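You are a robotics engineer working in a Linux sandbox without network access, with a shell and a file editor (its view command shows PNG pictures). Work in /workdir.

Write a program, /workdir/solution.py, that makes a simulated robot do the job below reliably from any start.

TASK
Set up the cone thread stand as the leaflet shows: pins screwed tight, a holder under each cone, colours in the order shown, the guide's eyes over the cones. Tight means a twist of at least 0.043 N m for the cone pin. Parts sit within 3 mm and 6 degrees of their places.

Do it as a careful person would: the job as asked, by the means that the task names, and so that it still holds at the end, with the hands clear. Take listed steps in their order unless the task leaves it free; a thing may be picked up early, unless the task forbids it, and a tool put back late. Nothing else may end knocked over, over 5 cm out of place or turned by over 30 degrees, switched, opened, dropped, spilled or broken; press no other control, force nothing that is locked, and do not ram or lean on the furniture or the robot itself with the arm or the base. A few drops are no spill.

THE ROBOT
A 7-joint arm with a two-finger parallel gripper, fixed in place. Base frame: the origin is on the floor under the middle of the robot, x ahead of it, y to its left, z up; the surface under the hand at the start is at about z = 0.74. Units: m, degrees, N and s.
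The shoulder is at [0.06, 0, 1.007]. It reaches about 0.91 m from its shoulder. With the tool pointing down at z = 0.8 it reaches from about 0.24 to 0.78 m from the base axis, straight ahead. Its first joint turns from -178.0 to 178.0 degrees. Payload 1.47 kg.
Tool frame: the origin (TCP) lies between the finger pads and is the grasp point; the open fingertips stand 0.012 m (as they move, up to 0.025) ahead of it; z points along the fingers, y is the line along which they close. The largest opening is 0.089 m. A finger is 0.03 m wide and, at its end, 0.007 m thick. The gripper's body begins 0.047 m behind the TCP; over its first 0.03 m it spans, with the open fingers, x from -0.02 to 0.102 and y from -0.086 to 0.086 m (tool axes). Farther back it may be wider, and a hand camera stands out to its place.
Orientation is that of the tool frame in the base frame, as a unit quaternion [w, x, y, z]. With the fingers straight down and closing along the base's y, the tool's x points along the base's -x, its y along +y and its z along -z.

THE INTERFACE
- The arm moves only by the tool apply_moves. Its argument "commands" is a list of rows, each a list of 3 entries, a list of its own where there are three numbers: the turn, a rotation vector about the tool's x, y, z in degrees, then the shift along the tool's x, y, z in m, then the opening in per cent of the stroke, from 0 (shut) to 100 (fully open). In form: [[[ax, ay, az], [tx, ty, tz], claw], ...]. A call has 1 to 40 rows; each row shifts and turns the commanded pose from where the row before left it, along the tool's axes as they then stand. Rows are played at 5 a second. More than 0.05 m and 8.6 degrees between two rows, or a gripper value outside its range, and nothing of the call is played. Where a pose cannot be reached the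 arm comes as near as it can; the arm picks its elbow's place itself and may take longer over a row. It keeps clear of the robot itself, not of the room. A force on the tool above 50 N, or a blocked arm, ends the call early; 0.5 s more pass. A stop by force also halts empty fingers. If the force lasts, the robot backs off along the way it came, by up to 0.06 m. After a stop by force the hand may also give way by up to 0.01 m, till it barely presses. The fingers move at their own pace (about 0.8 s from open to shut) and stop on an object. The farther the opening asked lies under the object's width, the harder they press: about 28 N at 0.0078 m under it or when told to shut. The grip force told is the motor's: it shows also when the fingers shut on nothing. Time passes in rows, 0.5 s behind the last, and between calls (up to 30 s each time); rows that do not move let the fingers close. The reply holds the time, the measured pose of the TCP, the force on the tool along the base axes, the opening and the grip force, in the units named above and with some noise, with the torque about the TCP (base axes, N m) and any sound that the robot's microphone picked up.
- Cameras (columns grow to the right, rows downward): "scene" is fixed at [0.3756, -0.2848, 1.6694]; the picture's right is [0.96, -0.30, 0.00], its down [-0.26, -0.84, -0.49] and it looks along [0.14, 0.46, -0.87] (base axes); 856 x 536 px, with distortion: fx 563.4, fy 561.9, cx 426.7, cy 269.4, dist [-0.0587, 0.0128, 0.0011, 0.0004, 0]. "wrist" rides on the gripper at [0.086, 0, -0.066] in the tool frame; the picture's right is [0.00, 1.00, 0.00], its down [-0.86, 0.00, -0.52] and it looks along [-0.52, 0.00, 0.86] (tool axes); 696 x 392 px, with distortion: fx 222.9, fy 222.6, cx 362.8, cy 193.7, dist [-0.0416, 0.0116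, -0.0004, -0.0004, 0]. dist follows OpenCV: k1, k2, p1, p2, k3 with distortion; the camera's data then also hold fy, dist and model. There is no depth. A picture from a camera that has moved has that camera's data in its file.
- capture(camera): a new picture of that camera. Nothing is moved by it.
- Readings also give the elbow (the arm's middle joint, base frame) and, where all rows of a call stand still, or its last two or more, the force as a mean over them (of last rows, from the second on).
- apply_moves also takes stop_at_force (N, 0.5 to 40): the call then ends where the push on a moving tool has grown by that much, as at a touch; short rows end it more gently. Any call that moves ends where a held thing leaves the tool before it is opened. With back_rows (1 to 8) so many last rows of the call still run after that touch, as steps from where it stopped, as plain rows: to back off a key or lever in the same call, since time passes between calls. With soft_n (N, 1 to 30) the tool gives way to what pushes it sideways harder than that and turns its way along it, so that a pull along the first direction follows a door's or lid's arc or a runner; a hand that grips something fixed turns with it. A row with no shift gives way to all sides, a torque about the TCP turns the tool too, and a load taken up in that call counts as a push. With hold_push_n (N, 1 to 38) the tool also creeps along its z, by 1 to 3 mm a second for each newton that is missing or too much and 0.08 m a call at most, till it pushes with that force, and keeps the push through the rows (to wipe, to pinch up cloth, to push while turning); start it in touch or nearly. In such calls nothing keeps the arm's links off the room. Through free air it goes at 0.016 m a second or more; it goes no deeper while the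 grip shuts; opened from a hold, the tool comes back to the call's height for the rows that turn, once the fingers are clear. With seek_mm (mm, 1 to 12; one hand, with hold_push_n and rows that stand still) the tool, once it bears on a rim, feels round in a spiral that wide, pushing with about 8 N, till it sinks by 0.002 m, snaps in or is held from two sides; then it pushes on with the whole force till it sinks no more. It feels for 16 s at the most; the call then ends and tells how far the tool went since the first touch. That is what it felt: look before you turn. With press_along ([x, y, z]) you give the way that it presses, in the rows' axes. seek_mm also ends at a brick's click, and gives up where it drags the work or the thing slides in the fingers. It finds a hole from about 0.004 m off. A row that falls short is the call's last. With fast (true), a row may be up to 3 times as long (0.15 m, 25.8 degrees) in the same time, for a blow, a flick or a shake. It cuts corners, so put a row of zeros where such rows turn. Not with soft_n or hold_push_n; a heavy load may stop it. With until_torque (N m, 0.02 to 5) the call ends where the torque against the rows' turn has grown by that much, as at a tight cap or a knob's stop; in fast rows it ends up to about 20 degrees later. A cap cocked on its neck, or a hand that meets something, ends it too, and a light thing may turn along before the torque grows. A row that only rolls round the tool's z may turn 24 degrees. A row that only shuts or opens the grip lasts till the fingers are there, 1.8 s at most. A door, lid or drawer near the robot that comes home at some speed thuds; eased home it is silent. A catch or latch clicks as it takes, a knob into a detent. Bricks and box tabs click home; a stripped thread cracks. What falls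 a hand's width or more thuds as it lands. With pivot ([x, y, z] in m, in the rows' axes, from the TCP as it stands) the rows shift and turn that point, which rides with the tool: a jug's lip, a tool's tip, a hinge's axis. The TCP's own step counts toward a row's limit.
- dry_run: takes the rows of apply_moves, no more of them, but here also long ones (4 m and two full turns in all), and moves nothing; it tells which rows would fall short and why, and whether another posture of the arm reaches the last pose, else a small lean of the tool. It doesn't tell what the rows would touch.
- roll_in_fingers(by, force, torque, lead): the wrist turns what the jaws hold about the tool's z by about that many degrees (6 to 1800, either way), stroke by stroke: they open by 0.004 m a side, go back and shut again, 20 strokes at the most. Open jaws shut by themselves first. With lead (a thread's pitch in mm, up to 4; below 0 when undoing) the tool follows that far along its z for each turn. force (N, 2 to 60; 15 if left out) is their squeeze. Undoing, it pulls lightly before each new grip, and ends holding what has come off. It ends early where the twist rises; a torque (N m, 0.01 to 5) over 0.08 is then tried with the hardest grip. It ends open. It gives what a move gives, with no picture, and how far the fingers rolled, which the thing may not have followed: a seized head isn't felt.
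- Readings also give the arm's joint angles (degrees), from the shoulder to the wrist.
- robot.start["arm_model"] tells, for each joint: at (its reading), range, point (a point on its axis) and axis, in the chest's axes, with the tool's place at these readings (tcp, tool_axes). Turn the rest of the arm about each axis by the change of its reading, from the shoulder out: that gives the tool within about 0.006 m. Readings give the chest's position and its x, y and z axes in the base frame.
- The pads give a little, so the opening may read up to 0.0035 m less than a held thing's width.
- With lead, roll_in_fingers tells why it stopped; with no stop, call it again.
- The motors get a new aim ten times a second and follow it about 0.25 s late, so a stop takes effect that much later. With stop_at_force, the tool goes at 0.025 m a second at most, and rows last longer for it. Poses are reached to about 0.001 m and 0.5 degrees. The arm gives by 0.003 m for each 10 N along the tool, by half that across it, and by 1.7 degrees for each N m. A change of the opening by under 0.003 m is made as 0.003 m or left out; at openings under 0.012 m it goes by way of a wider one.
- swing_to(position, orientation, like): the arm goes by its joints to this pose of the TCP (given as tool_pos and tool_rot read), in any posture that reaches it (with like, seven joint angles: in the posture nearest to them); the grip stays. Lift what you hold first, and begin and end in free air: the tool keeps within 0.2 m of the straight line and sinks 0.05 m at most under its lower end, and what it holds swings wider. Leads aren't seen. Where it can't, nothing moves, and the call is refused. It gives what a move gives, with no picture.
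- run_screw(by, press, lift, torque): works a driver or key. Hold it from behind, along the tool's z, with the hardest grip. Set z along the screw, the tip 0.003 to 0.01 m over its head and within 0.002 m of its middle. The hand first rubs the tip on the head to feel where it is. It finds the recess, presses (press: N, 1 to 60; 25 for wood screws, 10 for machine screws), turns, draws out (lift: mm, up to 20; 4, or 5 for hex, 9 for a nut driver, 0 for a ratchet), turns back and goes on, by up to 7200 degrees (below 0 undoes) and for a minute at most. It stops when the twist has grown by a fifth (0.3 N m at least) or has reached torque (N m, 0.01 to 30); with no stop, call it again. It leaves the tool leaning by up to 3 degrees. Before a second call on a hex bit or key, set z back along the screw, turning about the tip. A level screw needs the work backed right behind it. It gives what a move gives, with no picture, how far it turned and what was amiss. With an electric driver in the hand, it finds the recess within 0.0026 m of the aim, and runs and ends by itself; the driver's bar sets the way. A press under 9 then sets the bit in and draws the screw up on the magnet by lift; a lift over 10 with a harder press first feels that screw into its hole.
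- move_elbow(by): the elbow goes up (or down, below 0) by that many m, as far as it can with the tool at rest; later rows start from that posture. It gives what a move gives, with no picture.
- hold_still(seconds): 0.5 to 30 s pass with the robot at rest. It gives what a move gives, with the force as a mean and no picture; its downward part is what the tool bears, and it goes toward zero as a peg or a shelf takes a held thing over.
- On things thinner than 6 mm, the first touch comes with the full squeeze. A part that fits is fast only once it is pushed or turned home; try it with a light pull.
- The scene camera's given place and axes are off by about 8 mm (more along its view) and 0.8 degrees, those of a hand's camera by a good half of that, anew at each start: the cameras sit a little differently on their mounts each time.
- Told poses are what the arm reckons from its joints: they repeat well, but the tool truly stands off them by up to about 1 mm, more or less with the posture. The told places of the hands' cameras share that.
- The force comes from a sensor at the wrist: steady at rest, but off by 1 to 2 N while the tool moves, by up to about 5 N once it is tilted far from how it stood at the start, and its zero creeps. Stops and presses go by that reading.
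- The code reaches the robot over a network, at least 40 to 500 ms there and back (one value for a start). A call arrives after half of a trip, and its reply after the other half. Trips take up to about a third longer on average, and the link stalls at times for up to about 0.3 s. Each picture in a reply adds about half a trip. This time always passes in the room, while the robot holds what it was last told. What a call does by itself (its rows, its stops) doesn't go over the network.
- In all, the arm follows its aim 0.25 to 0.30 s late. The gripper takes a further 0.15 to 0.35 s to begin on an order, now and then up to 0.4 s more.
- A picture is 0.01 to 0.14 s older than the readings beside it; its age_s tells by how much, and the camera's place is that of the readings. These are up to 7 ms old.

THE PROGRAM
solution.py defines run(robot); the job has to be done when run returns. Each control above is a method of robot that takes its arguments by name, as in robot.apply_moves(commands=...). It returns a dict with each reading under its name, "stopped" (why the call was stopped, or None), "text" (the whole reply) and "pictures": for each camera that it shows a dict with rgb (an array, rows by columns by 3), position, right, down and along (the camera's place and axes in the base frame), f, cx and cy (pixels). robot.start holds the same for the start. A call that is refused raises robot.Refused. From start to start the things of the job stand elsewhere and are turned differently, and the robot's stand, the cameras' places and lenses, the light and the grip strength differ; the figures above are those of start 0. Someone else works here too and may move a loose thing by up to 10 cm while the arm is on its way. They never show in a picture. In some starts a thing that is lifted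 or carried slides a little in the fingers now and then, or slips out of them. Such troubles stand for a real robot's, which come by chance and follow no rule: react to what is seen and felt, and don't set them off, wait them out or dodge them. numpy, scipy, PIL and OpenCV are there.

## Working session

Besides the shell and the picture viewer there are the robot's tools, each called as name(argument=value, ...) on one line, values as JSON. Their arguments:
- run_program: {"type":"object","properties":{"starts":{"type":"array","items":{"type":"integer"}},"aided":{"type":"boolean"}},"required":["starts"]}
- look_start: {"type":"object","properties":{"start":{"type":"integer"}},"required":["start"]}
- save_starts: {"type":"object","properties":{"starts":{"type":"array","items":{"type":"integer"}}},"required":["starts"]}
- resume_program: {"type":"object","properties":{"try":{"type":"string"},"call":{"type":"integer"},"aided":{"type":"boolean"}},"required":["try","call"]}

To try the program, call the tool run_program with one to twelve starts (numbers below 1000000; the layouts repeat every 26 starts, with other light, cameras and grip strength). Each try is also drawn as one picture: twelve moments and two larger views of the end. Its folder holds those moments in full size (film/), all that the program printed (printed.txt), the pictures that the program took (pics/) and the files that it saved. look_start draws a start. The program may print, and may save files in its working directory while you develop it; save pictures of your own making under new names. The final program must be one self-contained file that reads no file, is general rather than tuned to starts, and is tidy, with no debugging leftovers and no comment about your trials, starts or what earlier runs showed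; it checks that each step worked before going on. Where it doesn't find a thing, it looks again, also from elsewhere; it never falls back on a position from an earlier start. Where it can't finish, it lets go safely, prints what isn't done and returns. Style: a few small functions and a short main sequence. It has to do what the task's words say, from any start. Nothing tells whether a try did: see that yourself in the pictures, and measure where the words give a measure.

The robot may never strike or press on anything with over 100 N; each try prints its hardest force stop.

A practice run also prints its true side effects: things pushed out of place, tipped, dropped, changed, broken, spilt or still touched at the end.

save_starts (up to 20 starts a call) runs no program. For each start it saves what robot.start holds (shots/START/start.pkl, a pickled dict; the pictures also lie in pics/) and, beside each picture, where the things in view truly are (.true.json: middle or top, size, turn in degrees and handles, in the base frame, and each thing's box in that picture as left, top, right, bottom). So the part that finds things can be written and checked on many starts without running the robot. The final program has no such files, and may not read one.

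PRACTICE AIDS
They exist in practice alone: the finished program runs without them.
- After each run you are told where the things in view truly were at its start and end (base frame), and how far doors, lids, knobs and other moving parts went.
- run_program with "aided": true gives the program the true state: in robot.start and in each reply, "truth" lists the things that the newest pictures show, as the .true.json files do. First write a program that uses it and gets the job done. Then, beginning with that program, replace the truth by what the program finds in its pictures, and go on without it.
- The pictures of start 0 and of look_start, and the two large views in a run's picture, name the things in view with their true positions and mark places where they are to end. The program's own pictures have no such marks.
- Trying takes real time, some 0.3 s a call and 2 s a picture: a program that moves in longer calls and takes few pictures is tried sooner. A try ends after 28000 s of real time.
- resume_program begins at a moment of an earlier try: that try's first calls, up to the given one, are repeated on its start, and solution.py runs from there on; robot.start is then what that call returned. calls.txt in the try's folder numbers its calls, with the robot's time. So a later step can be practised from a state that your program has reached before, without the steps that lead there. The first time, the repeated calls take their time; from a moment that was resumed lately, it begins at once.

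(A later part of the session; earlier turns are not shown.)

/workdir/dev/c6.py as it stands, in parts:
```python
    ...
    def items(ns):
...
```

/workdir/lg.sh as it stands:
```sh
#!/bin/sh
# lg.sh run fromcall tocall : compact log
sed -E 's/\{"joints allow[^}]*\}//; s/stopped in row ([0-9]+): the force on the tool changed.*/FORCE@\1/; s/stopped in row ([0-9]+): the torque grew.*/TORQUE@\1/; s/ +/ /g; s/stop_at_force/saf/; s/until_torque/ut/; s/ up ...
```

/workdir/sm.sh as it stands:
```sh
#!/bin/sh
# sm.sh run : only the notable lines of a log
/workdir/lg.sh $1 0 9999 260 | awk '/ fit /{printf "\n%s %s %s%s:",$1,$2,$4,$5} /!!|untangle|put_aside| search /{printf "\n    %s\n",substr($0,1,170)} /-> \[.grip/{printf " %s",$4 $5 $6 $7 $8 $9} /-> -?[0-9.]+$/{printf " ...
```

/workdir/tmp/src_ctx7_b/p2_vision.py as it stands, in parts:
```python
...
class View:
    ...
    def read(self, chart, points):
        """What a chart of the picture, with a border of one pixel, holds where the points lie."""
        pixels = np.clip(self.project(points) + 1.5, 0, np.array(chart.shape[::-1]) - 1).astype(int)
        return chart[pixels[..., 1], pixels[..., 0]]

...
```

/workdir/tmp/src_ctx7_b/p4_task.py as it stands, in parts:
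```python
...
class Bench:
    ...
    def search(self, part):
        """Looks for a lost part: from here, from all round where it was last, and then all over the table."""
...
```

run_program(starts=[26,1057,1016,1014,1039,1020,1025,1029,1006,1043,1049,1053])

```text
start 26: the program ran to its end; ended at 915 s after 467 calls; force stops 0; side effects: none; picture: runs/034_start26/film.png
truly, at the start (base frame, m): cone stand base middle [0.616, 0.157, 0.764], turned -89.0 degrees; cone holder middle [0.438, 0.192, 0.757], turned -43.0 degrees; thread cone middle [0.462, 0.02, 0.79], turned -26.0 degrees; cone holder middle [0.697, -0.035, 0.757], turned 73.0 degrees; thread cone middle [0.598, -0.036, 0.79], turned -150.0 degrees; cone holder middle [0.762, 0.108, 0.757], turned -82.0 degrees; thread cone middle [0.492, -0.134, 0.79], turned -65.0 degrees; square mast middle [0.65, 0.375, 0.834], turned -90.0 degrees; thread guide middle [0.584, 0.547, 0.753], turned -81.0 degrees; cone pin middle [0.51, 0.375, 0.784], turned -90.0 degrees; cone pin middle [0.555, 0.375, 0.784], turned -90.0 degrees; cone pin middle [0.6, 0.375, 0.784], turned -90.0 degrees
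truly, at the end (base frame, m): cone stand base middle [0.616, 0.157, 0.764], turned -89.0 degrees; cone holder middle [0.596, 0.237, 0.775], turned -48.0 degrees; thread cone middle [0.597, 0.238, 0.812], turned 3.0 degrees; cone holder middle [0.597, 0.157, 0.775], turned 66.0 degrees; thread cone middle [0.597, 0.156, 0.812], turned -59.0 degrees; cone holder middle [0.599, 0.077, 0.775], turned -51.0 degrees; thread cone middle [0.599, 0.078, 0.812], turned 13.0 degrees; square mast middle [0.657, 0.157, 0.848], turned -89.0 degrees; thread guide middle [0.631, 0.157, 0.93], turned -89.0 degrees; cone stand leaflet middle [0.926, 0.276, 0.873], turned -90.0 degrees
truly, parts that move: pink mailer right inner wall turns from 90 (shut) to 0 (open) degrees: 0 at the start, 0 to 0 on the way, 0 at the end
Trying again, as the holder slipped out.
Trying again, as the purple cone slipped out.
cpu 90 troubles [(309, 'the holder slipped out'), (309, 'search holder'), (395, 'the purple cone slipped out'), (395, 'search cone')]

start 1057: the program ran to its end; ended at 1086 s after 455 calls; force stops 0; side effects: none; picture: runs/034_start1057/film.png
truly, at the start (base frame, m): cone stand base middle [0.613, 0.207, 0.764], turned 39.0 degrees; cone holder middle [0.412, 0.107, 0.757], turned -162.0 degrees; thread cone middle [0.483, -0.032, 0.79], turned 37.0 degrees; cone holder middle [0.721, 0.03, 0.757], turned -57.0 degrees; thread cone middle [0.36, -0.078, 0.79], turned -156.0 degrees; cone holder middle [0.619, -0.12, 0.757], turned 48.0 degrees; thread cone middle [0.622, 0.003, 0.79], turned 25.0 degrees; square mast middle [0.6, 0.375, 0.834], turned -90.0 degrees; thread guide middle [0.71, 0.509, 0.753], turned 81.0 degrees; cone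 pin middle [0.46, 0.375, 0.784], turned -90.0 degrees; cone pin middle [0.505, 0.375, 0.784], turned -90.0 degrees; cone pin middle [0.55, 0.375, 0.784], turned -90.0 degrees; plain roller middle [0.51, -0.21, 0.758], turned -90.0 degrees; leader roller middle [0.518, -0.266, 0.758], turned -90.0 degrees; leader roller middle [0.518, -0.322, 0.758], turned -90.0 degrees; plain roller middle [0.51, -0.378, 0.758], turned -90.0 degrees
truly, at the end (base frame, m): cone stand base middle [0.613, 0.207, 0.764], turned 39.0 degrees; cone holder middle [0.564, 0.142, 0.775], turned -170.0 degrees; thread cone middle [0.565, 0.143, 0.812], turned 47.0 degrees; cone holder middle [0.688, 0.244, 0.775], turned -90.0 degrees; thread cone middle [0.627, 0.193, 0.812], turned -116.0 degrees; cone holder middle [0.626, 0.192, 0.775], turned -19.0 degrees; thread cone middle [0.689, 0.243, 0.812], turned 49.0 degrees; square mast middle [0.588, 0.239, 0.848], turned -51.0 degrees; thread guide middle [0.604, 0.219, 0.93], turned 39.0 degrees; cone pin middle [0.626, 0.193, 0.79], turned -95.0 degrees; cone pin middle [0.687, 0.243, 0.79], turned -110.0 degrees; cone stand leaflet middle [0.873, 0.179, 0.873], turned -88.0 degrees
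truly, parts that move: pink mailer right inner wall turns from 90 (shut) to 0 (open) degrees: 0 at the start, 0 to 0 on the way, 0 at the end
cpu 82 troubles []

start 1016: the program ran to its end; ended at 911 s after 457 calls; force stops 0; side effects: none; picture: runs/034_start1016/film.png
truly, at the start (base frame, m): cone stand base middle [0.212, 0.625, 0.764], turned 133.0 degrees; cone holder middle [0.358, 0.295, 0.757], turned 61.0 degrees; thread cone middle [0.23, 0.435, 0.79], turned -142.0 degrees; cone holder middle [0.368, 0.433, 0.757], turned -10.0 degrees; thread cone middle [0.177, 0.333, 0.79], turned 24.0 degrees; cone holder middle [0.268, 0.74, 0.757], turned 163.0 degrees; thread cone middle [0.402, 0.557, 0.79], turned 13.0 degrees; square mast middle [0.088, 0.76, 0.834], turned -45.0 degrees; thread guide middle [0.037, 0.537, 0.753], turned 79.0 degrees; cone pin middle [-0.011, 0.661, 0.784], turned -45.0 degrees; cone pin middle [0.021, 0.693, 0.784], turned -45.0 degrees; cone pin middle [0.053, 0.725, 0.784], turned -45.0 degrees
truly, at the end (base frame, m): cone stand base middle [0.212, 0.626, 0.764], turned 133.0 degrees; cone holder middle [0.28, 0.581, 0.775], turned 88.0 degrees; thread cone middle [0.28, 0.582, 0.812], turned -129.0 degrees; cone holder middle [0.226, 0.639, 0.775], turned 36.0 degrees; thread cone middle [0.224, 0.639, 0.812], turned 68.0 degrees; cone holder middle [0.171, 0.697, 0.775], turned 176.0 degrees; thread cone middle [0.171, 0.698, 0.812], turned 41.0 degrees; square mast middle [0.182, 0.598, 0.848], turned -47.0 degrees; thread guide middle [0.201, 0.616, 0.931], turned 133.0 degrees; cone pin middle [0.226, 0.639, 0.79], turned -17.0 degrees; cone pin middle [0.171, 0.697,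 0.79], turned -38.0 degrees; cone stand leaflet middle [0.425, 0.815, 0.873], turned -46.0 degrees
truly, parts that move: pink mailer right inner wall turns from 90 (shut) to 0 (open) degrees: 0 at the start, 0 to 0 on the way, 0 at the end
Trying again, as the guide or its neighbour has been moved.
cpu 81 troubles [(439, 'the guide or its neighbour has been moved')]

start 1014: the program ran to its end; ended at 1072 s after 471 calls; force stops 0; side effects: none; picture: runs/034_start1014/film.png
truly, at the start (base frame, m): cone stand base middle [0.616, 0.157, 0.764], turned -89.0 degrees; cone holder middle [0.438, 0.192, 0.757], turned -43.0 degrees; thread cone middle [0.462, 0.02, 0.79], turned -26.0 degrees; cone holder middle [0.697, -0.035, 0.757], turned 73.0 degrees; thread cone middle [0.598, -0.036, 0.79], turned -150.0 degrees; cone holder middle [0.762, 0.108, 0.757], turned -82.0 degrees; thread cone middle [0.492, -0.134, 0.79], turned -65.0 degrees; square mast middle [0.65, 0.375, 0.834], turned -90.0 degrees; thread guide middle [0.584, 0.547, 0.753], turned -81.0 degrees; cone pin middle [0.51, 0.375, 0.784], turned -90.0 degrees; cone pin middle [0.555, 0.375, 0.784], turned -90.0 degrees; cone pin middle [0.6, 0.375, 0.784], turned -90.0 degrees; turned leg middle [0.415, -0.45, 0.791], turned -90.0 degrees; leader roller middle [0.568, -0.266, 0.758], turned -90.0 degrees; plain roller middle [0.56, -0.21, 0.758], turned -90.0 degrees; leader roller middle [0.568, -0.322, 0.758], turned -90.0 degrees
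truly, at the end (base frame, m): cone stand base middle [0.616, 0.157, 0.764], turned -89.0 degrees; cone holder middle [0.596, 0.237, 0.775], turned -42.0 degrees; thread cone middle [0.597, 0.238, 0.812], turned 5.0 degrees; cone holder middle [0.597, 0.157, 0.775], turned 66.0 degrees; thread cone middle [0.598, 0.158, 0.812], turned -90.0 degrees; cone holder middle [0.599, 0.077, 0.775], turned -51.0 degrees; thread cone middle [0.6, 0.078, 0.812], turned 11.0 degrees; square mast middle [0.657, 0.158, 0.848], turned -89.0 degrees; thread guide middle [0.631, 0.158, 0.931], turned -89.0 degrees; cone stand leaflet middle [0.926, 0.276, 0.873], turned -90.0 degrees
truly, parts that move: pink mailer right inner wall turns from 90 (shut) to 0 (open) degrees: 0 at the start, 0 to 0 on the way, 0 at the end
cpu 81 troubles []

start 1039: the program ran to its end; ended at 1024 s after 448 calls; force stops 0; side effects: none; picture: runs/034_start1039/film.png
truly, at the start (base frame, m): cone stand base middle [0.568, 0.218, 0.764], turned -79.0 degrees; cone holder middle [0.368, -0.059, 0.757], turned 89.0 degrees; thread cone middle [0.394, 0.177, 0.79], turned -145.0 degrees; cone holder middle [0.537, -0.094, 0.757], turned 5.0 degrees; thread cone middle [0.704, -0.017, 0.79], turned -130.0 degrees; cone holder middle [0.702, 0.075, 0.757], turned -57.0 degrees; thread cone middle [0.385, 0.037, 0.79], turned 160.0 degrees; square mast middle [0.6, 0.425, 0.834], turned -90.0 degrees; thread guide middle [0.476, 0.581, 0.753], turned 120.0 degrees; cone pin middle [0.46, 0.425, 0.784], turned -90.0 degrees; cone pin middle [0.505, 0.425, 0.784], turned -90.0 degrees; cone pin middle [0.55, 0.425, 0.784], turned -90.0 degrees; plain roller middle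 [0.51, -0.16, 0.758], turned -90.0 degrees; leader roller middle [0.518, -0.216, 0.758], turned -90.0 degrees; leader roller middle [0.518, -0.272, 0.758], turned -90.0 degrees; plain roller middle [0.51, -0.328, 0.758], turned -90.0 degrees
truly, at the end (base frame, m): cone stand base middle [0.568, 0.219, 0.764], turned -79.0 degrees; cone holder middle [0.565, 0.136, 0.775], turned -173.0 degrees; thread cone middle [0.536, 0.294, 0.812], turned -163.0 degrees; cone holder middle [0.534, 0.294, 0.775], turned 62.0 degrees; thread cone middle [0.55, 0.217, 0.812], turned -59.0 degrees; cone holder middle [0.549, 0.215, 0.775], turned 30.0 degrees; thread cone middle [0.566, 0.138, 0.812], turned -128.0 degrees; square mast middle [0.608, 0.226, 0.848], turned -79.0 degrees; thread guide middle [0.582, 0.221, 0.93], turned -79.0 degrees; cone pin middle [0.565, 0.137, 0.79], turned -94.0 degrees; cone stand leaflet middle [0.871, 0.19, 0.873], turned -89.0 degrees
truly, parts that move: pink mailer right inner wall turns from 90 (shut) to 0 (open) degrees: 0 at the start, 0 to 0 on the way, 0 at the end
cpu 83 troubles []

start 1020: the program ran to its end; ended at 1181 s after 556 calls; force stops 0; side effects: none; picture: runs/034_start1020/film.png
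truly, at the start (base frame, m): cone stand base middle [0.261, 0.448, 0.764], turned 39.0 degrees; cone holder middle [0.523, 0.316, 0.757], turned -96.0 degrees; thread cone middle [0.418, 0.364, 0.79], turned 123.0 degrees; cone holder middle [0.328, 0.3, 0.757], turned 155.0 degrees; thread cone middle [0.388, 0.211, 0.79], turned -12.0 degrees; cone holder middle [0.419, 0.597, 0.757], turned -138.0 degrees; thread cone middle [0.566, 0.399, 0.79], turned 33.0 degrees; square mast middle [0.23, 0.619, 0.834], turned -45.0 degrees; thread guide middle [0.094, 0.639, 0.753], turned 18.0 degrees; cone pin middle [0.131, 0.52, 0.784], turned -45.0 degrees; cone pin middle [0.163, 0.552, 0.784], turned -45.0 degrees; cone pin middle [0.194, 0.583, 0.784], turned -45.0 degrees; binding pack middle [-0.117, 0.711, 0.748], turned 39.0 degrees; address label middle [0.03, 0.851, 0.815], turned -45.0 degrees; pink mailer right inner wall middle [-0.162, 0.82, 0.741], turned to 0.0 degrees (shut 90.0, open 0.0)
truly, at the end (base frame, m): cone stand base middle [0.261, 0.448, 0.764], turned 39.0 degrees; cone holder middle [0.273, 0.434, 0.775], turned -10.0 degrees; thread cone middle [0.211, 0.384, 0.812], turned 144.0 degrees; cone holder middle [0.211, 0.384, 0.775], turned 141.0 degrees; thread cone middle [0.271, 0.435, 0.812], turned 47.0 degrees; cone holder middle [0.335, 0.484, 0.775], turned -174.0 degrees; thread cone middle [0.336, 0.485, 0.812], turned -153.0 degrees; square mast middle [0.235, 0.48, 0.848], turned -51.0 degrees; thread guide middle [0.252, 0.46, 0.931], turned 39.0 degrees; cone pin middle [0.273, 0.434, 0.79], turned -52.0 degrees; cone pin middle [0.335, 0.484, 0.79], turned -94.0 degrees; cone stand leaflet middle [0.539, 0.691, 0.873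], turned -44.0 degrees
truly, parts that move: pink mailer right inner wall turns from 90 (shut) to 0 (open) degrees: 0 at the start, 0 to 0 on the way, 0 at the end
Trying again, as the purple cone slipped out.
Trying again, as the orange cone slipped out.
cpu 117 troubles [(401, 'the purple cone slipped out'), (401, 'search cone'), (430, 'search cone'), (460, 'the orange cone slipped out'), (460, 'search cone'), (489, 'search cone')]

start 1025: the program ran to its end; ended at 1054 s after 492 calls; force stops 0; side effects: none; picture: runs/034_start1025/film.png
truly, at the start (base frame, m): cone stand base middle [0.345, 0.371, 0.764], turned -49.0 degrees; cone holder middle [0.659, 0.232, 0.757], turned -23.0 degrees; thread cone middle [0.612, 0.371, 0.79], turned -67.0 degrees; cone holder middle [0.531, 0.096, 0.757], turned 84.0 degrees; thread cone middle [0.402, 0.156, 0.79], turned 53.0 degrees; cone holder middle [0.583, 0.274, 0.757], turned 22.0 degrees; thread cone middle [0.45, 0.529, 0.79], turned -132.0 degrees; square mast middle [0.301, 0.548, 0.834], turned -45.0 degrees; thread guide middle [0.17, 0.612, 0.753], turned -168.0 degrees; cone pin middle [0.202, 0.449, 0.784], turned -45.0 degrees; cone pin middle [0.233, 0.481, 0.784], turned -45.0 degrees; cone pin middle [0.265, 0.513, 0.784], turned -45.0 degrees
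truly, at the end (base frame, m): cone stand base middle [0.345, 0.371, 0.764], turned -49.0 degrees; cone holder middle [0.384, 0.299, 0.775], turned -35.0 degrees; thread cone middle [0.278, 0.419, 0.812], turned -56.0 degrees; cone holder middle [0.278, 0.419, 0.775], turned 173.0 degrees; thread cone middle [0.331, 0.36, 0.812], turned 124.0 degrees; cone holder middle [0.331, 0.359, 0.775], turned 73.0 degrees; thread cone middle [0.384, 0.299, 0.812], turned -91.0 degrees; square mast middle [0.376, 0.398, 0.848], turned -49.0 degrees; thread guide middle [0.356, 0.381, 0.93], turned -49.0 degrees; cone pin middle [0.278, 0.419, 0.79], turned -57.0 degrees; cone pin middle [0.331, 0.359, 0.79], turned -32.0 degrees; cone stand leaflet middle [0.64, 0.594, 0.873], turned -46.0 degrees
truly, parts that move: pink mailer right inner wall turns from 90 (shut) to 0 (open) degrees: 0 at the start, 0 to 0 on the way, 0 at the end
Trying again, as the holder isn't where it was.
cpu 92 troubles [(317, "the holder isn't where it was"), (317, 'search holder')]

start 1029: the program ran to its end; ended at 1068 s after 547 calls; force stops 0; side effects: none; picture: runs/034_start1029/film.png
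truly, at the start (base frame, m): cone stand base middle [0.369, 0.571, 0.764], turned -36.0 degrees; cone holder middle [0.43, 0.259, 0.757], turned 94.0 degrees; thread cone middle [0.559, 0.474, 0.79], turned 104.0 degrees; cone holder middle [0.548, 0.274, 0.757], turned 121.0 degrees; thread cone middle [0.467, 0.377, 0.79], turned -152.0 degrees; cone holder middle [0.65, 0.403, 0.757], turned 31.0 degrees; thread cone middle [0.374, 0.351, 0.79], turned -130.0 degrees; square mast middle [0.23, 0.689, 0.834], turned -45.0 degrees; thread guide middle [0.158, 0.784, 0.753], turned 151.0 degrees; cone pin middle [0.131, 0.59, 0.784], turned -45.0 degrees; cone pin middle [0.163, 0.622, 0.784], turned -45.0 degrees; cone pin middle [0.194, 0.654, 0.784], turned -45.0 degrees; plain roller middle [0.58, 0.212, 0.758], turned -45.0 degrees; leader roller middle [0.625, 0.178, 0.758], turned -45.0 degrees; leader roller middle [0.665, 0.138, 0.758], turned -45.0 degrees; plain roller middle [0.699, 0.093, 0.758], turned -45.0 degrees
truly, at the end (base frame, m): cone stand base middle [0.369, 0.571, 0.764], turned -36.0 degrees; cone holder middle [0.357, 0.556, 0.775], turned -166.0 degrees; thread cone middle [0.294, 0.604, 0.812], turned 128.0 degrees; cone holder middle [0.293, 0.604, 0.775], turned 129.0 degrees; thread cone middle [0.358, 0.557, 0.812], turned -83.0 degrees; cone holder middle [0.422, 0.509, 0.775], turned 131.0 degrees; thread cone middle [0.422, 0.51, 0.812], turned 179.0 degrees; square mast middle [0.393, 0.604, 0.848], turned -36.0 degrees; thread guide middle [0.377, 0.583, 0.931], turned -36.0 degrees; cone stand leaflet middle [0.563, 0.723, 0.873], turned -41.0 degrees
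truly, parts that move: pink mailer right inner wall turns from 90 (shut) to 0 (open) degrees: 0 at the start, 0 to 0 on the way, 0 at the end
Trying again, as the pin slipped out.
Trying again, as the cream cone slipped out.
Trying again, as the guide slipped out.
cpu 121 troubles [(145, 'the pin slipped out'), (145, 'search pin'), (403, 'the cream cone slipped out'), (403, 'search cone'), (491, 'search guide'), (516, 'the guide slipped out'), (516, 'search guide')]

start 1006: the program ran to its end; ended at 1007 s after 475 calls; force stops 0; side effects: none; picture: runs/034_start1006/film.png
truly, at the start (base frame, m): cone stand base middle [0.573, 0.301, 0.764], turned -47.0 degrees; cone holder middle [0.38, 0.281, 0.757], turned 17.0 degrees; thread cone middle [0.618, 0.041, 0.79], turned 130.0 degrees; cone holder middle [0.385, 0.089, 0.757], turned 3.0 degrees; thread cone middle [0.369, 0.453, 0.79], turned 106.0 degrees; cone holder middle [0.726, -0.012, 0.757], turned 172.0 degrees; thread cone middle [0.492, 0.048, 0.79], turned -86.0 degrees; square mast middle [0.6, 0.525, 0.834], turned -90.0 degrees; thread guide middle [0.515, 0.677, 0.753], turned -152.0 degrees; cone pin middle [0.46, 0.525, 0.784], turned -90.0 degrees; cone pin middle [0.505, 0.525, 0.784], turned -90.0 degrees; cone pin middle [0.55, 0.525, 0.784], turned -90.0 degrees
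truly, at the end (base frame, m): cone stand base middle [0.573, 0.301, 0.764], turned -47.0 degrees; cone holder middle [0.505, 0.346, 0.775], turned -28.0 degrees; thread cone middle [0.506, 0.346, 0.812], turned -172.0 degrees; cone holder middle [0.56, 0.288, 0.775], turned -21.0 degrees; thread cone middle [0.56, 0.288, 0.812], turned 29.0 degrees; cone holder middle [0.615, 0.229, 0.775], turned 155.0 degrees; thread cone middle [0.615, 0.23, 0.812], turned -103.0 degrees; square mast middle [0.603, 0.329, 0.848], turned -137.0 degrees; thread guide middle [0.583, 0.311, 0.93], turned -47.0 degrees; cone pin middle [0.505, 0.346, 0.79], turned -61.0 degrees; cone pin middle [0.559, 0.288, 0.79], turned -122.0 degrees; cone stand leaflet middle [0.827, 0.294, 0.873], turned -89.0 degrees
truly, parts that move: pink mailer right inner wall turns from 90 (shut) to 0 (open) degrees: 0 at the start, 0 to 0 on the way, 0 at the end
cpu 83 troubles []

start 1043: the program ran to its end; ended at 1091 s after 477 calls; force stops 0; side effects: none; picture: runs/034_start1043/film.png
truly, at the start (base frame, m): cone stand base middle [0.572, 0.304, 0.764], turned -93.0 degrees; cone holder middle [0.541, 0.099, 0.757], turned 13.0 degrees; thread cone middle [0.721, 0.287, 0.79], turned 11.0 degrees; cone holder middle [0.426, 0.152, 0.757], turned -119.0 degrees; thread cone middle [0.426, 0.363, 0.79], turned 50.0 degrees; cone holder middle [0.718, 0.026, 0.757], turned -129.0 degrees; thread cone middle [0.565, 0.013, 0.79], turned -71.0 degrees; square mast middle [0.65, 0.475, 0.834], turned -90.0 degrees; thread guide middle [0.62, 0.652, 0.753], turned 176.0 degrees; cone pin middle [0.51, 0.475, 0.784], turned -90.0 degrees; cone pin middle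 [0.555, 0.475, 0.784], turned -90.0 degrees; cone pin middle [0.6, 0.475, 0.784], turned -90.0 degrees
truly, at the end (base frame, m): cone stand base middle [0.572, 0.304, 0.764], turned -93.0 degrees; cone holder middle [0.549, 0.226, 0.775], turned 69.0 degrees; thread cone middle [0.558, 0.386, 0.812], turned 23.0 degrees; cone holder middle [0.554, 0.306, 0.775], turned -87.0 degrees; thread cone middle [0.554, 0.307, 0.812], turned 46.0 degrees; cone holder middle [0.558, 0.385, 0.775], turned -88.0 degrees; thread cone middle [0.549, 0.227, 0.812], turned 40.0 degrees; square mast middle [0.613, 0.302, 0.848], turned -93.0 degrees; thread guide middle [0.587, 0.304, 0.93], turned -93.0 degrees; cone pin middle [0.554, 0.305, 0.79], turned -63.0 degrees; cone pin middle [0.549, 0.225, 0.79], turned -76.0 degrees; cone stand leaflet middle [0.89, 0.363, 0.873], turned -95.0 degrees
truly, parts that move: pink mailer right inner wall turns from 90 (shut) to 0 (open) degrees: 0 at the start, 0 to 0 on the way, 0 at the end
Trying again, as the orange cone slipped out.
cpu 86 troubles [(397, 'the orange cone slipped out'), (397, 'search cone')]

start 1049: the program ran to its end; ended at 1570 s after 758 calls; force stops 0; side effects: none; picture: runs/034_start1049/film.png
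truly, at the start (base frame, m): cone stand base middle [0.596, 0.384, 0.764], turned 179.0 degrees; cone holder middle [0.402, 0.219, 0.757], turned 165.0 degrees; thread cone middle [0.509, 0.218, 0.79], turned 32.0 degrees; cone holder middle [0.649, 0.044, 0.757], turned 72.0 degrees; thread cone middle [0.367, 0.324, 0.79], turned 36.0 degrees; cone holder middle [0.617, 0.259, 0.757], turned 76.0 degrees; thread cone middle [0.437, 0.113, 0.79], turned -67.0 degrees; square mast middle [0.6, 0.475, 0.834], turned -90.0 degrees; thread guide middle [0.513, 0.645, 0.753], turned 107.0 degrees; cone pin middle [0.46, 0.475, 0.784], turned -90.0 degrees; cone pin middle [0.505, 0.475, 0.784], turned -90.0 degrees; cone pin middle [0.55, 0.475, 0.784], turned -90.0 degrees; plain roller middle [0.51, -0.11, 0.758], turned -90.0 degrees; leader roller middle [0.518, -0.166, 0.758], turned -90.0 degrees; leader roller middle [0.518, -0.222, 0.758], turned -90.0 degrees; plain roller middle [0.51, -0.278, 0.758], turned -90.0 degrees
truly, at the end (base frame, m): cone stand base middle [0.597, 0.384, 0.764], turned 179.0 degrees; cone holder middle [0.517, 0.404, 0.775], turned 123.0 degrees; thread cone middle [0.678, 0.402, 0.812], turned 29.0 degrees; cone holder middle [0.677, 0.402, 0.775], turned 147.0 degrees; thread cone middle [0.598, 0.404, 0.812], turned -10.0 degrees; cone holder middle [0.597, 0.403, 0.775], turned 59.0 degrees; thread cone middle [0.518, 0.404, 0.812], turned -82.0 degrees; square mast middle [0.596, 0.343, 0.848], turned -91.0 degrees; thread guide middle [0.596, 0.369, 0.93], turned 179.0 degrees; cone pin middle [0.677, 0.402, 0.79], turned -43.0 degrees; cone pin middle [0.517, 0.404, 0.79], turned -141.0 degrees; cone stand leaflet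 middle [0.874, 0.29, 0.873], turned -90.0 degrees
truly, parts that move: pink mailer right inner wall turns from 90 (shut) to 0 (open) degrees: 0 at the start, 0 to 0 on the way, 0 at the end
cpu 77 troubles []

start 1053: the program ran to its end; ended at 860 s after 447 calls; force stops 0; side effects: none; picture: runs/034_start1053/film.png
truly, at the start (base frame, m): cone stand base middle [0.521, 0.359, 0.764], turned -82.0 degrees; cone holder middle [0.348, 0.211, 0.757], turned -7.0 degrees; thread cone middle [0.735, 0.178, 0.79], turned 6.0 degrees; cone holder middle [0.389, 0.331, 0.757], turned 63.0 degrees; thread cone middle [0.485, 0.01, 0.79], turned 159.0 degrees; cone holder middle [0.719, 0.075, 0.757], turned -156.0 degrees; thread cone middle [0.694, 0.275, 0.79], turned 50.0 degrees; square mast middle [0.6, 0.525, 0.834], turned -90.0 degrees; thread guide middle [0.482, 0.664, 0.753], turned -108.0 degrees; cone pin middle [0.46, 0.525, 0.784], turned -90.0 degrees; cone pin middle [0.505, 0.525, 0.784], turned -90.0 degrees; cone pin middle [0.55, 0.525, 0.784], turned -90.0 degrees; plain roller middle [0.51, -0.06, 0.758], turned -90.0 degrees; leader roller middle [0.518, -0.116, 0.758], turned -90.0 degrees; leader roller middle [0.518, -0.172, 0.758], turned -90.0 degrees; plain roller middle [0.51, -0.228, 0.758], turned -90.0 degrees
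truly, at the end (base frame, m): cone stand base middle [0.521, 0.359, 0.764], turned -82.0 degrees; cone holder middle [0.502, 0.356, 0.775], turned 1.0 degrees; thread cone middle [0.491, 0.435, 0.812], turned 89.0 degrees; cone holder middle [0.491, 0.435, 0.775], turned 57.0 degrees; thread cone middle [0.503, 0.357, 0.812], turned -117.0 degrees; cone holder middle [0.513, 0.277, 0.775], turned -114.0 degrees; thread cone middle [0.515, 0.278, 0.812], turned 88.0 degrees; square mast middle [0.562, 0.364, 0.848], turned -82.0 degrees; thread guide middle [0.535, 0.361, 0.93], turned -82.0 degrees; cone pin middle [0.491, 0.435, 0.79], turned -37.0 degrees; cone pin middle [0.502, 0.356, 0.79], turned -52.0 degrees; cone stand leaflet middle [0.871, 0.447, 0.873], turned -89.0 degrees
truly, parts that move: pink mailer right inner wall turns from 90 (shut) to 0 (open) degrees: 0 at the start, 0 to 0 on the way, 0 at the end
cpu 79 troubles []
```

View /workdir/runs/034_start1029/film.png

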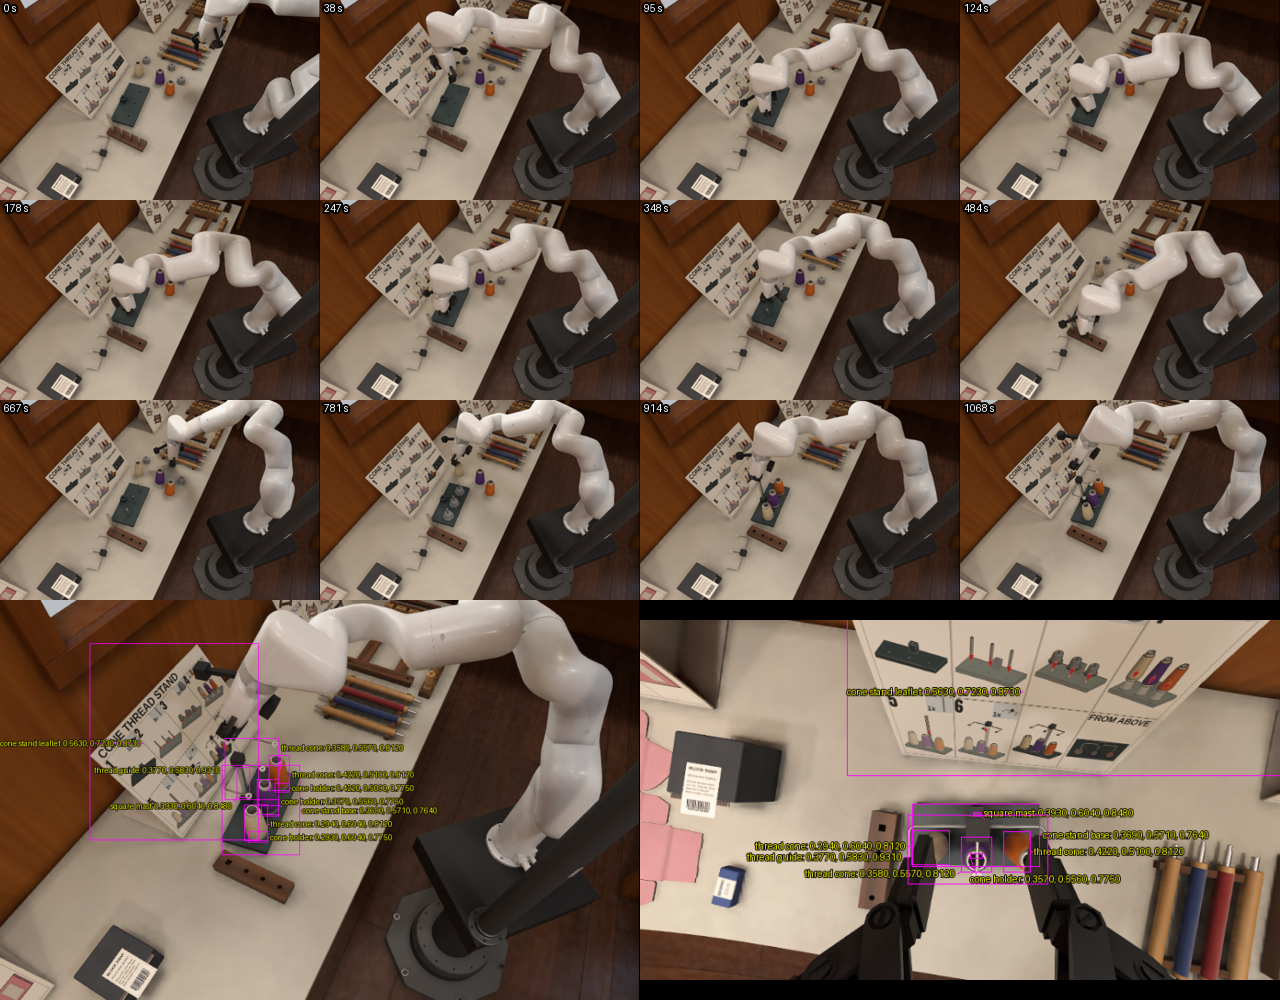

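```bash
cd /workdir; for s in 1020 1029 1025 1049; do echo "== $s"; ./sm.sh 034_start$s | cut -c1-220 | grep -v '^$'; done; ls runs/034_start1029/film
```

```text
== 1020
38.1 #28 pin(-80,: (turn15t0L46o38s0c1.5) L2.9 L0.1 (turn140t0L46o38s0.0cinf)
238.4 #118 pin(0,: (turn30t0L46o38s0c1.7) L3.0 L0.0 (turn135t0L46o38s0.0cinf)
411.7 #208 pin(80,: (turn45t15L46o38s0c3.2) L3.3 L-0.1 (turn162t0L46o38s0.0cinf)
583.6 #297 holder(-80,: (turn75t0L11o67s0c2.4) L69.8pp L65.6pp L68.7pp L67.5pp L67.0pppp True0.61
734.1 #337 holder(0,: (turn15t0L11o67s0c2.7) L3.8p True0.62
779.6 #355 holder(80,: (turn60t15L11o67s0c2.4) L68.8p True0.64
816.2 #373 cone(-80,: (turn45t0L58o74s0c1.2) L6.6p True0.91
857.8 #391 cone(0,: (turn30t0L58o74s0c1.2)
     876.6 #401 !! TROUBLE the purple cone slipped out 0.82
     876.6 #401 search purplecone[383.5 210.5 770.5] y30.3 LOST
 (turn15t-15L15o83s0c15.9) L-0.8
     943.9 #430 search purplecone[420.1 306. 743.2] y-90.0 up8 LOST
 (turn45t0L58o74s0c1.2) L1.3 True0.9
980.0 #448 cone(80,: (turn45t0L58o74s0c1.3)
    1003.3 #460 !! TROUBLE the orange cone slipped out 0.72
    1003.3 #460 search orangecone[332.8 484.4 846.9] y69.1 LOST
 (turn0t0L58o74s0c3.7) L0.6
    1067.8 #489 search orangecone[494. 420.1 743.2] y0.0 up8 LOST
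 (turn45t0L58o74s0c1.3) L1.2 True0.94
1099.2 #507 mast(0,: (turn0t0L145o40s0c1.4) L-0.0 True0.7
1126.1 #523 guide(0,: (turn0t0L7o54s0c2.0) L19.8 L19.8 L19.9 L19.9 L20.0 L-0.2 True0.7
== 1029
38.0 #29 pin(-80,: (turn15t0L46o38s0c1.7) L3.0 L0.1 (turn15t0L46o38s0.0cinf)
251.2 #134 pin(0,: (turn30t0L46o38s0c1.9)
     269.4 #145 !! TROUBLE the pin slipped out 0.96
     269.4 #145 search pin[251.2 535.3 785.8] y63.5 LOST
 (turn0t-15L46o38s0c8.9) L0.7 L0.2 (turn178t0L46o38s0.0cinf)
471.8 #247 pin(80,: (turn45t15L46o38s0c3.3) L2.9 L2.3s (turn141t0L46o38s0.0cinf)
649.6 #337 holder(-80,: (turn75t0L11o67s0c2.4) L69.7p True0.73
692.9 #355 holder(0,: (turn345t0L11o67s0c2.7) L70.1p True0.7
734.3 #373 holder(80,: (turn0t15L11o67s0c2.8) L68.8p True0.64
775.7 #393 cone(-80,: (turn45t15L58o74s0c1.8)
     795.5 #403 !! TROUBLE the cream cone slipped out 0.86
     795.5 #403 search creamcone[559.2 475.2 780.3] y44.8 LOST
 (turn30t15L58o74s0c1.8) L1.1 True0.92
826.9 #421 cone(0,: (turn45t0L58o74s0c1.5) L0.6 True0.87
859.7 #438 cone(80,: (turn45t0L58o74s0c1.5) L1.4 True0.91
892.0 #455 mast(0,: (turn0t15L145o40s0c1.9) L27.8p True0.93
925.4 #472 guide(0,: (turn270t15L7o54s0c2.9) L0.7
     967.2 #491 search guide[526.2 307.5 740. ] y-150.0 LOST
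 (turn90t15L7o54s0c2.7)
    1008.9 #516 !! TROUBLE the guide slipped out 0.68
    1008.9 #516 search guide[540. 427.6 785.9] y-111.7 LOST
 (turn90t30L7o54s0c3.8) L0.1 True0.41
== 1025
35.4 #28 pin(-80,: (turn15t0L46o38s0c1.6) L2.7 L1.0 (turn161t0L46o38s0.0cinf)
228.5 #117 pin(0,: (turn30t0L46o38s0c1.7) L3.1 L0.0 (turn106t0L46o38s0.0cinf)
393.8 #207 pin(80,: (turn45t15L46o38s0c3.5) L2.9 L0.2 (turn96t0L46o38s0.0cinf)
559.8 #296 holder(-80,: (turn15t0L11o67s0c2.2) L69.1p True0.6
604.3 #314 holder(0,: (turn30t0L11o67s0c2.6)
     611.4 #317 !! TROUBLE the holder isn't where it was 0.12
     611.4 #317 search holder[584.4 274.6 740. ] y0.0 LOST
 (turn15t0L11o67s0c2.2) L70.0pp L66.5pp L64.8p L69.0ppppp True0.52
764.5 #366 holder(80,: (turn75t0L11o67s0c2.5) L70.6sp L67.3pp L66.4pp L67.2pp L66.7ppp True0.61
897.4 #406 cone(-80,: (turn30t0L58o74s0c1.5) L1.6 True0.89
930.3 #423 cone(0,: (turn30t0L58o74s0c1.4) L0.9 True0.82
962.1 #440 cone(80,: (turn60t0L58o74s0c1.5) L1.5 True0.91
993.2 #457 mast(0,: (turn0t0L145o40s0c1.2) L-0.3 True0.83
1019.5 #473 guide(0,: (turn180t0L7o54s0c2.2) L0.9 True0.71
== 1049
42.2 #29 pin(-80,: (turn15t15L46o38s0c2.6) L3.1 L-0.1 (turn19t15L46o38s0.0cinf)
395.7 #171 pin(0,: (turn30t15L46o38s0c2.8) L3.1 L0.1 (turn13t8L46o38s0.0cinf)
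999.9 #523 pin(80,: (turn45t15L46o38s0c3.4) L2.9 L0.2 (turn182t15L46o38s0.0cinf)
1260.1 #616 holder(-80,: (turn330t15L11o67s0c2.5) L71.0s True0.7
1309.1 #635 holder(0,: (turn75t0L11o67s0c2.8) L69.9pp True0.65
1357.3 #654 holder(80,: (turn60t0L11o67s0c2.8) L69.8p True0.73
1396.4 #672 cone(-80,: (turn60t15L58o74s0c2.5) L0.5 True0.97
1431.8 #689 cone(0,: (turn90t15L58o74s0c2.4) L0.2 True0.9
1467.6 #706 cone(80,: (turn15t0L58o74s0c1.3) L1.3 True0.91
1503.6 #723 mast(0,: (turn0t15L145o40s0c2.2) L0.1 True0.79
1532.4 #739 guide(0,: (turn270t30L7o54s0c3.8) L0.4 True0.52
00_0s.png
01_38s.png
02_95s.png
03_124s.png
04_178s.png
05_247s.png
06_348s.png
07_484s.png
08_667s.png
09_781s.png
10_914s.png
11_1068s.png
```

```bash
cd /workdir && ./lg.sh 034_start1020 305 337 175 | grep -v 'saf' | sed 's/ J[-0-9,]* e[0-9]*//' | cut -c1-150 | head -60; cat > dev/s2.py <<'EOF'
import glob,re,sys,os,collections
C=collections.defaultdict(list)
for d in sorted(glob.glob('/workdir/runs/'+sys.argv[1])):
    if not os.path.exists(d+'/log.txt'):continue
    T=open(d+'/log.txt').read()
    for blk in T.split(' fit ')[1:]:
        k=blk.split()[0]
        for s in re.split(r' seat \[',blk)[1:]:
            s=s.split('let_go')[0].split('TROUBLE')[0];C[k].append(len(re.findall(' lower ',s)))
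for k,v in C.items():print(k,sorted(collections.Counter(v).items()))
EOF
for b in 029 030 034; do echo $b; python3 dev/s2.py "${b}_*"; done
```

```text
 600.3 #305 . 5 [328. 299.8 806.1] h75.0 t-0.0 F [-0.7 -0.8 -0.2] M-0.020 w38.4 g28 
 602.0 #305 set_down place[210.1 384.1 758. ]
 602.0 #305 aim place[210.1 384.1 758. ]
 602.0 #307 . 13 [209.3 384.6 882.8] h69.1 t0.2 F [-0.6 -0.9 -0.2] M-0.010 w38.4 g28 
 606.0 #308 check_load
 606.0 #308 -> load moved [-1.2 0. -0. ] lean 0.4 y-1.1 [0.25, 0.23, 0.28, 0.28, 0.12, 0.0, 0.16, 0.09, 0.0, 0.16] [] est mid [208. 384. 864.2]
 606.0 #308 confirm base[260.2 449.3 740. ] y39.1
 606.0 #308 recognise base[260.2 449.3 740. ] y39.1 5
 606.0 #308 -> base[259.6 449. 740. ] y39.0 cpu0.1
 606.0 #308 -> base[259.6 449. 740. ] y39.0 0.82
 606.0 #308 -> [209.4 383.8 758. ] h-111.0 t180.0 cpu1.4
 606.0 #308 seat [210.8 384.4 793.7] h69.0 t-0.0 place[209.4 383.8 758. ]
 606.0 #308 lower [210.8 384.4 793.7] h69.0 t-0.0 0.090
 606.0 #309 . 4 [210.6 384.3 883.6] h69.1 t-0.3 F [-0.6 -0.8 -0.4] M-0.020 w38.4 g28 
 612.0 #311 -> 69.8
 612.0 #312 . 40 {'soft_n': 2} [211.9 385.2 858.2] h69.2 t0.3 F [-1.4 -2.1 7.7] M-0.010 w38.4 g28 
 620.7 #313 . 40 {'soft_n': 2} [211.9 385.2 858.2] h69.2 t0.3 F [-1.4 -1.9 7.7] M-0.010 w38.4 g27 
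 629.4 #313 lower [212.6 384.4 793.7] h69.0 t-0.0 0.072
 629.4 #314 . 4 [211.5 384. 860.6] h68.6 t0.0 F [-2.2 0.7 -0.7] M-0.020 w38.1 g28 
 633.5 #316 -> 65.6
 633.5 #317 . 40 {'soft_n': 2} [212. 385.7 858.4] h69.3 t0.2 F [-1.9 -1. 7.7] M-0.020 w38.1 g28 
 642.2 #318 . 40 {'soft_n': 2} [212. 385.7 858.4] h69.3 t0.2 F [-2. -1.1 7.5] M-0.020 w38.1 g28 
 650.9 #318 lower [211.7 386. 793.7] h69.0 t-0.0 0.072
 650.9 #319 . 4 [211.2 384.4 859.9] h68.7 t-0.3 F [ 0.9 0.3 -0.6] M-0.020 w37.5 g28 
 654.8 #321 -> 68.7
 654.8 #322 . 40 {'soft_n': 2} [211.9 385.2 858.4] h69.2 t0.0 F [-1.4 -1.8 7.9] M-0.010 w37.5 g27 
 663.4 #323 . 40 {'soft_n': 2} [211.9 385.2 858.4] h69.2 t0.0 F [-1.4 -1.7 8. ] M-0.010 w37.5 g28 
 672.1 #323 lower [209.9 386. 793.7] h69.0 t-0.0 0.072
 672.1 #324 . 4 [211.4 385.2 860.5] h69.0 t-0.2 F [ 3.6 0.3 -1.9] M0.000 w37.5 g28 
 676.0 #326 -> 67.5
 676.0 #327 . 40 {'soft_n': 2} [211.7 385.7 858.2] h69.0 t-1.0 F [-1.7 -2.5 7.5] M-0.010 w37.5 g28 
 684.7 #328 . 40 {'soft_n': 2} [211.7 385.7 858.2] h69.0 t-1.0 F [-1.4 -2.6 7.5] M-0.010 w37.5 g28 
 693.4 #328 lower [209. 384.4 793.7] h69.0 t-0.0 0.072
 693.4 #329 . 4 [210.4 384. 860.8] h69.0 t0.3 F [ 3.6 2.5 -2.2] M-0.010 w37.5 g28 
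 696.0 #330 -> 67.0
 696.0 #331 . 40 {'soft_n': 2} [210.5 383.3 852.5] h68.5 t0.6 F [-0.4 -2.5 7.3] M-0.010 w37.5 g28 
 704.7 #332 . 40 {'soft_n': 2} [210.4 382.8 850.2] h68.5 t0.6 F [-0.3 -2.3 7.5] M-0.020 w37.5 g28 
 713.4 #333 . 40 {'soft_n': 2} [210.5 382.4 812.4] h68.7 t-0.0 F [-0.1 -0.6 0.5] M0.000 w37.5 g28 
 722.1 #334 . 40 {'soft_n': 2} [210.8 382.7 793.5] h68.6 t0.5 F [-0.4 -1.9 7.7] M-0.020 w37.2 g28 
 730.7 #334 let_go
 730.7 #335 . 1 [211.3 382.6 793.5] h68.7 t0.5 F [-1.3 -1. -0.3] M0.000 w67.5 g0 
 732.6 #336 . 4 [210.2 381.9 844.9] h68.7 t0.0 F [-1. -0.9 -0.3] M-0.010 w67.5 g0 
 734.1 #336 sits holder[209.4 383.8 758. ] y69.0 LOST
 734.1 #337 -> True 0.61 holder[210.2 384.3 759.5] y69.0 LOST
 734.1 #337 fit holder (0, -19)
 734.1 #337 next_leg holder[521.8 316.8 740. ] y0.0 place[271.5 434.2 758. ]
 734.1 #337 -> ['grip(turn15 t0 L11 o67 s0 c2.7)', 'place[271.5 434.2 758. ]'] cpu0.7
 734.1 #337 take holder[521.8 316.8 740. ] y0.0 grip(turn15 t0 L11 o67 s0 c2.7)
 734.1 #337 reach_round holder[521.8 316.8 740. ] y0.0 grip(turn15 t0 L11 o67 s0 c2.7)
029
pin [(2, 36)]
holder [(1, 31), (4, 2)]
cone [(1, 33)]
mast [(1, 10), (5, 1), (7, 1)]
guide [(1, 6), (2, 2), (4, 1), (5, 1), (6, 1)]
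030
pin [(2, 38)]
holder [(1, 32), (2, 1), (5, 3)]
cone [(1, 36)]
mast [(1, 11), (2, 1)]
guide [(1, 4), (4, 2), (5, 2), (6, 2), (13, 1), (19, 2)]
034
pin [(2, 36)]
holder [(1, 31), (3, 1), (4, 2), (5, 2)]
cone [(1, 36)]
mast [(1, 11), (4, 1)]
guide [(1, 6), (3, 1), (5, 1), (6, 2), (7, 2)]
```

```bash
cd /workdir && cat > dev/s3.py <<'EOF'
import glob,re,sys,os,numpy as np
np.set_printoptions(precision=1,suppress=True,floatmode='fixed',sign=' ')
V=lambda s:np.array(s.split(),float)
for d in sorted(glob.glob('/workdir/runs/0[23][904]_*')):
    if not os.path.exists(d+'/log.txt') or os.path.basename(d)<'029':continue
    T=open(d+'/log.txt').read()
    for blk in T.split(' fit ')[1:]:
        k=blk.split()[0]
        if k not in('holder','mast'):continue
        for s in re.split(r' seat \[',blk)[1:]:
            s=s.split('let_go')[0].split('TROUBLE')[0];n=len(re.findall(' lower ',s))
            if n<2:continue
            aim=V(s.split(']')[0]);h=float(re.search(r'h([-\d.]+)',s).group(1))
            R=[(('soft' in l),V(m.group(1)),V(m.group(2))) for l in s.split('\n') for m in [re.search(r'\[([-\d. ]+)\] h\S+ t\S+(?: r\S+)? F \[([-\d. ]+)\]',l)] if m]
            first=s.split(' lower ')[1];P=[r for r in R[:len(re.findall(r' F \[',first))] if r[0]]
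            if not P:print(os.path.basename(d),k,n,'no press');continue
            print(os.path.basename(d),k,n,'stall at',(P[-1][1]-aim),'F',(P[-1][2]-R[0][2])[:2],'end-stall',(R[-1][1]-P[-1][1])[:2],'closing dir',np.array([-np.sin(np.radians(h)),np.cos(np.radians(h))]))
EOF
python3 dev/s3.py
```

```text
029_start15 mast 7 no press
029_start15 mast 5 stall at [-0.3  1.5 26.6] F [ 0.3 -0.2] end-stall [-1.9 -2.4] closing dir [-0.8  0.6]
029_start4 holder 4 stall at [  0.9   0.3  64.3] F [ 0.0 -0.5] end-stall [-2.6 -0.1] closing dir [-0.0  1.0]
029_start5 holder 4 stall at [-0.2 -0.2 62.3] F [-1.4 -0.6] end-stall [-0.8 -0.6] closing dir [-0.4  0.9]
030_start11 holder 2 stall at [-0.3  0.5 64.2] F [-0.7  0.2] end-stall [-0.2 -1.3] closing dir [-0.9  0.3]
030_start20 holder 5 stall at [  0.2   0.1  64.5] F [-1.1 -1.4] end-stall [-1.1 -1.5] closing dir [-0.9  0.4]
030_start22 holder 5 stall at [ 0.1 -0.1 63.4] F [-0.8 -0.5] end-stall [-2.4 -1.1] closing dir [-0.5  0.9]
030_start24 mast 2 no press
030_start25 holder 5 stall at [  0.9   1.3  64.3] F [-1.4 -1.0] end-stall [-2.7 -2.0] closing dir [-0.7  0.8]
034_start1006 holder 3 stall at [  1.6   0.0  64.3] F [ 0.5 -0.7] end-stall [-3.2 -1.4] closing dir [-0.2  1.0]
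034_start1014 holder 4 stall at [  1.2   1.2  65.4] F [-1.0  0.3] end-stall [-2.4 -2.5] closing dir [-0.5  0.9]
034_start1020 holder 5 stall at [  1.1   0.8  64.5] F [-0.8 -1.1] end-stall [-1.1 -2.5] closing dir [-0.9  0.4]
034_start1025 holder 4 stall at [  0.5   0.9  64.7] F [-0.3 -0.6] end-stall [-0.6 -2.0] closing dir [-0.9  0.3]
034_start1025 holder 5 stall at [  0.3   0.1  63.8] F [ 0.2  0.9] end-stall [-1.2 -3.4] closing dir [-0.9  0.3]
034_start1043 mast 4 no press
```

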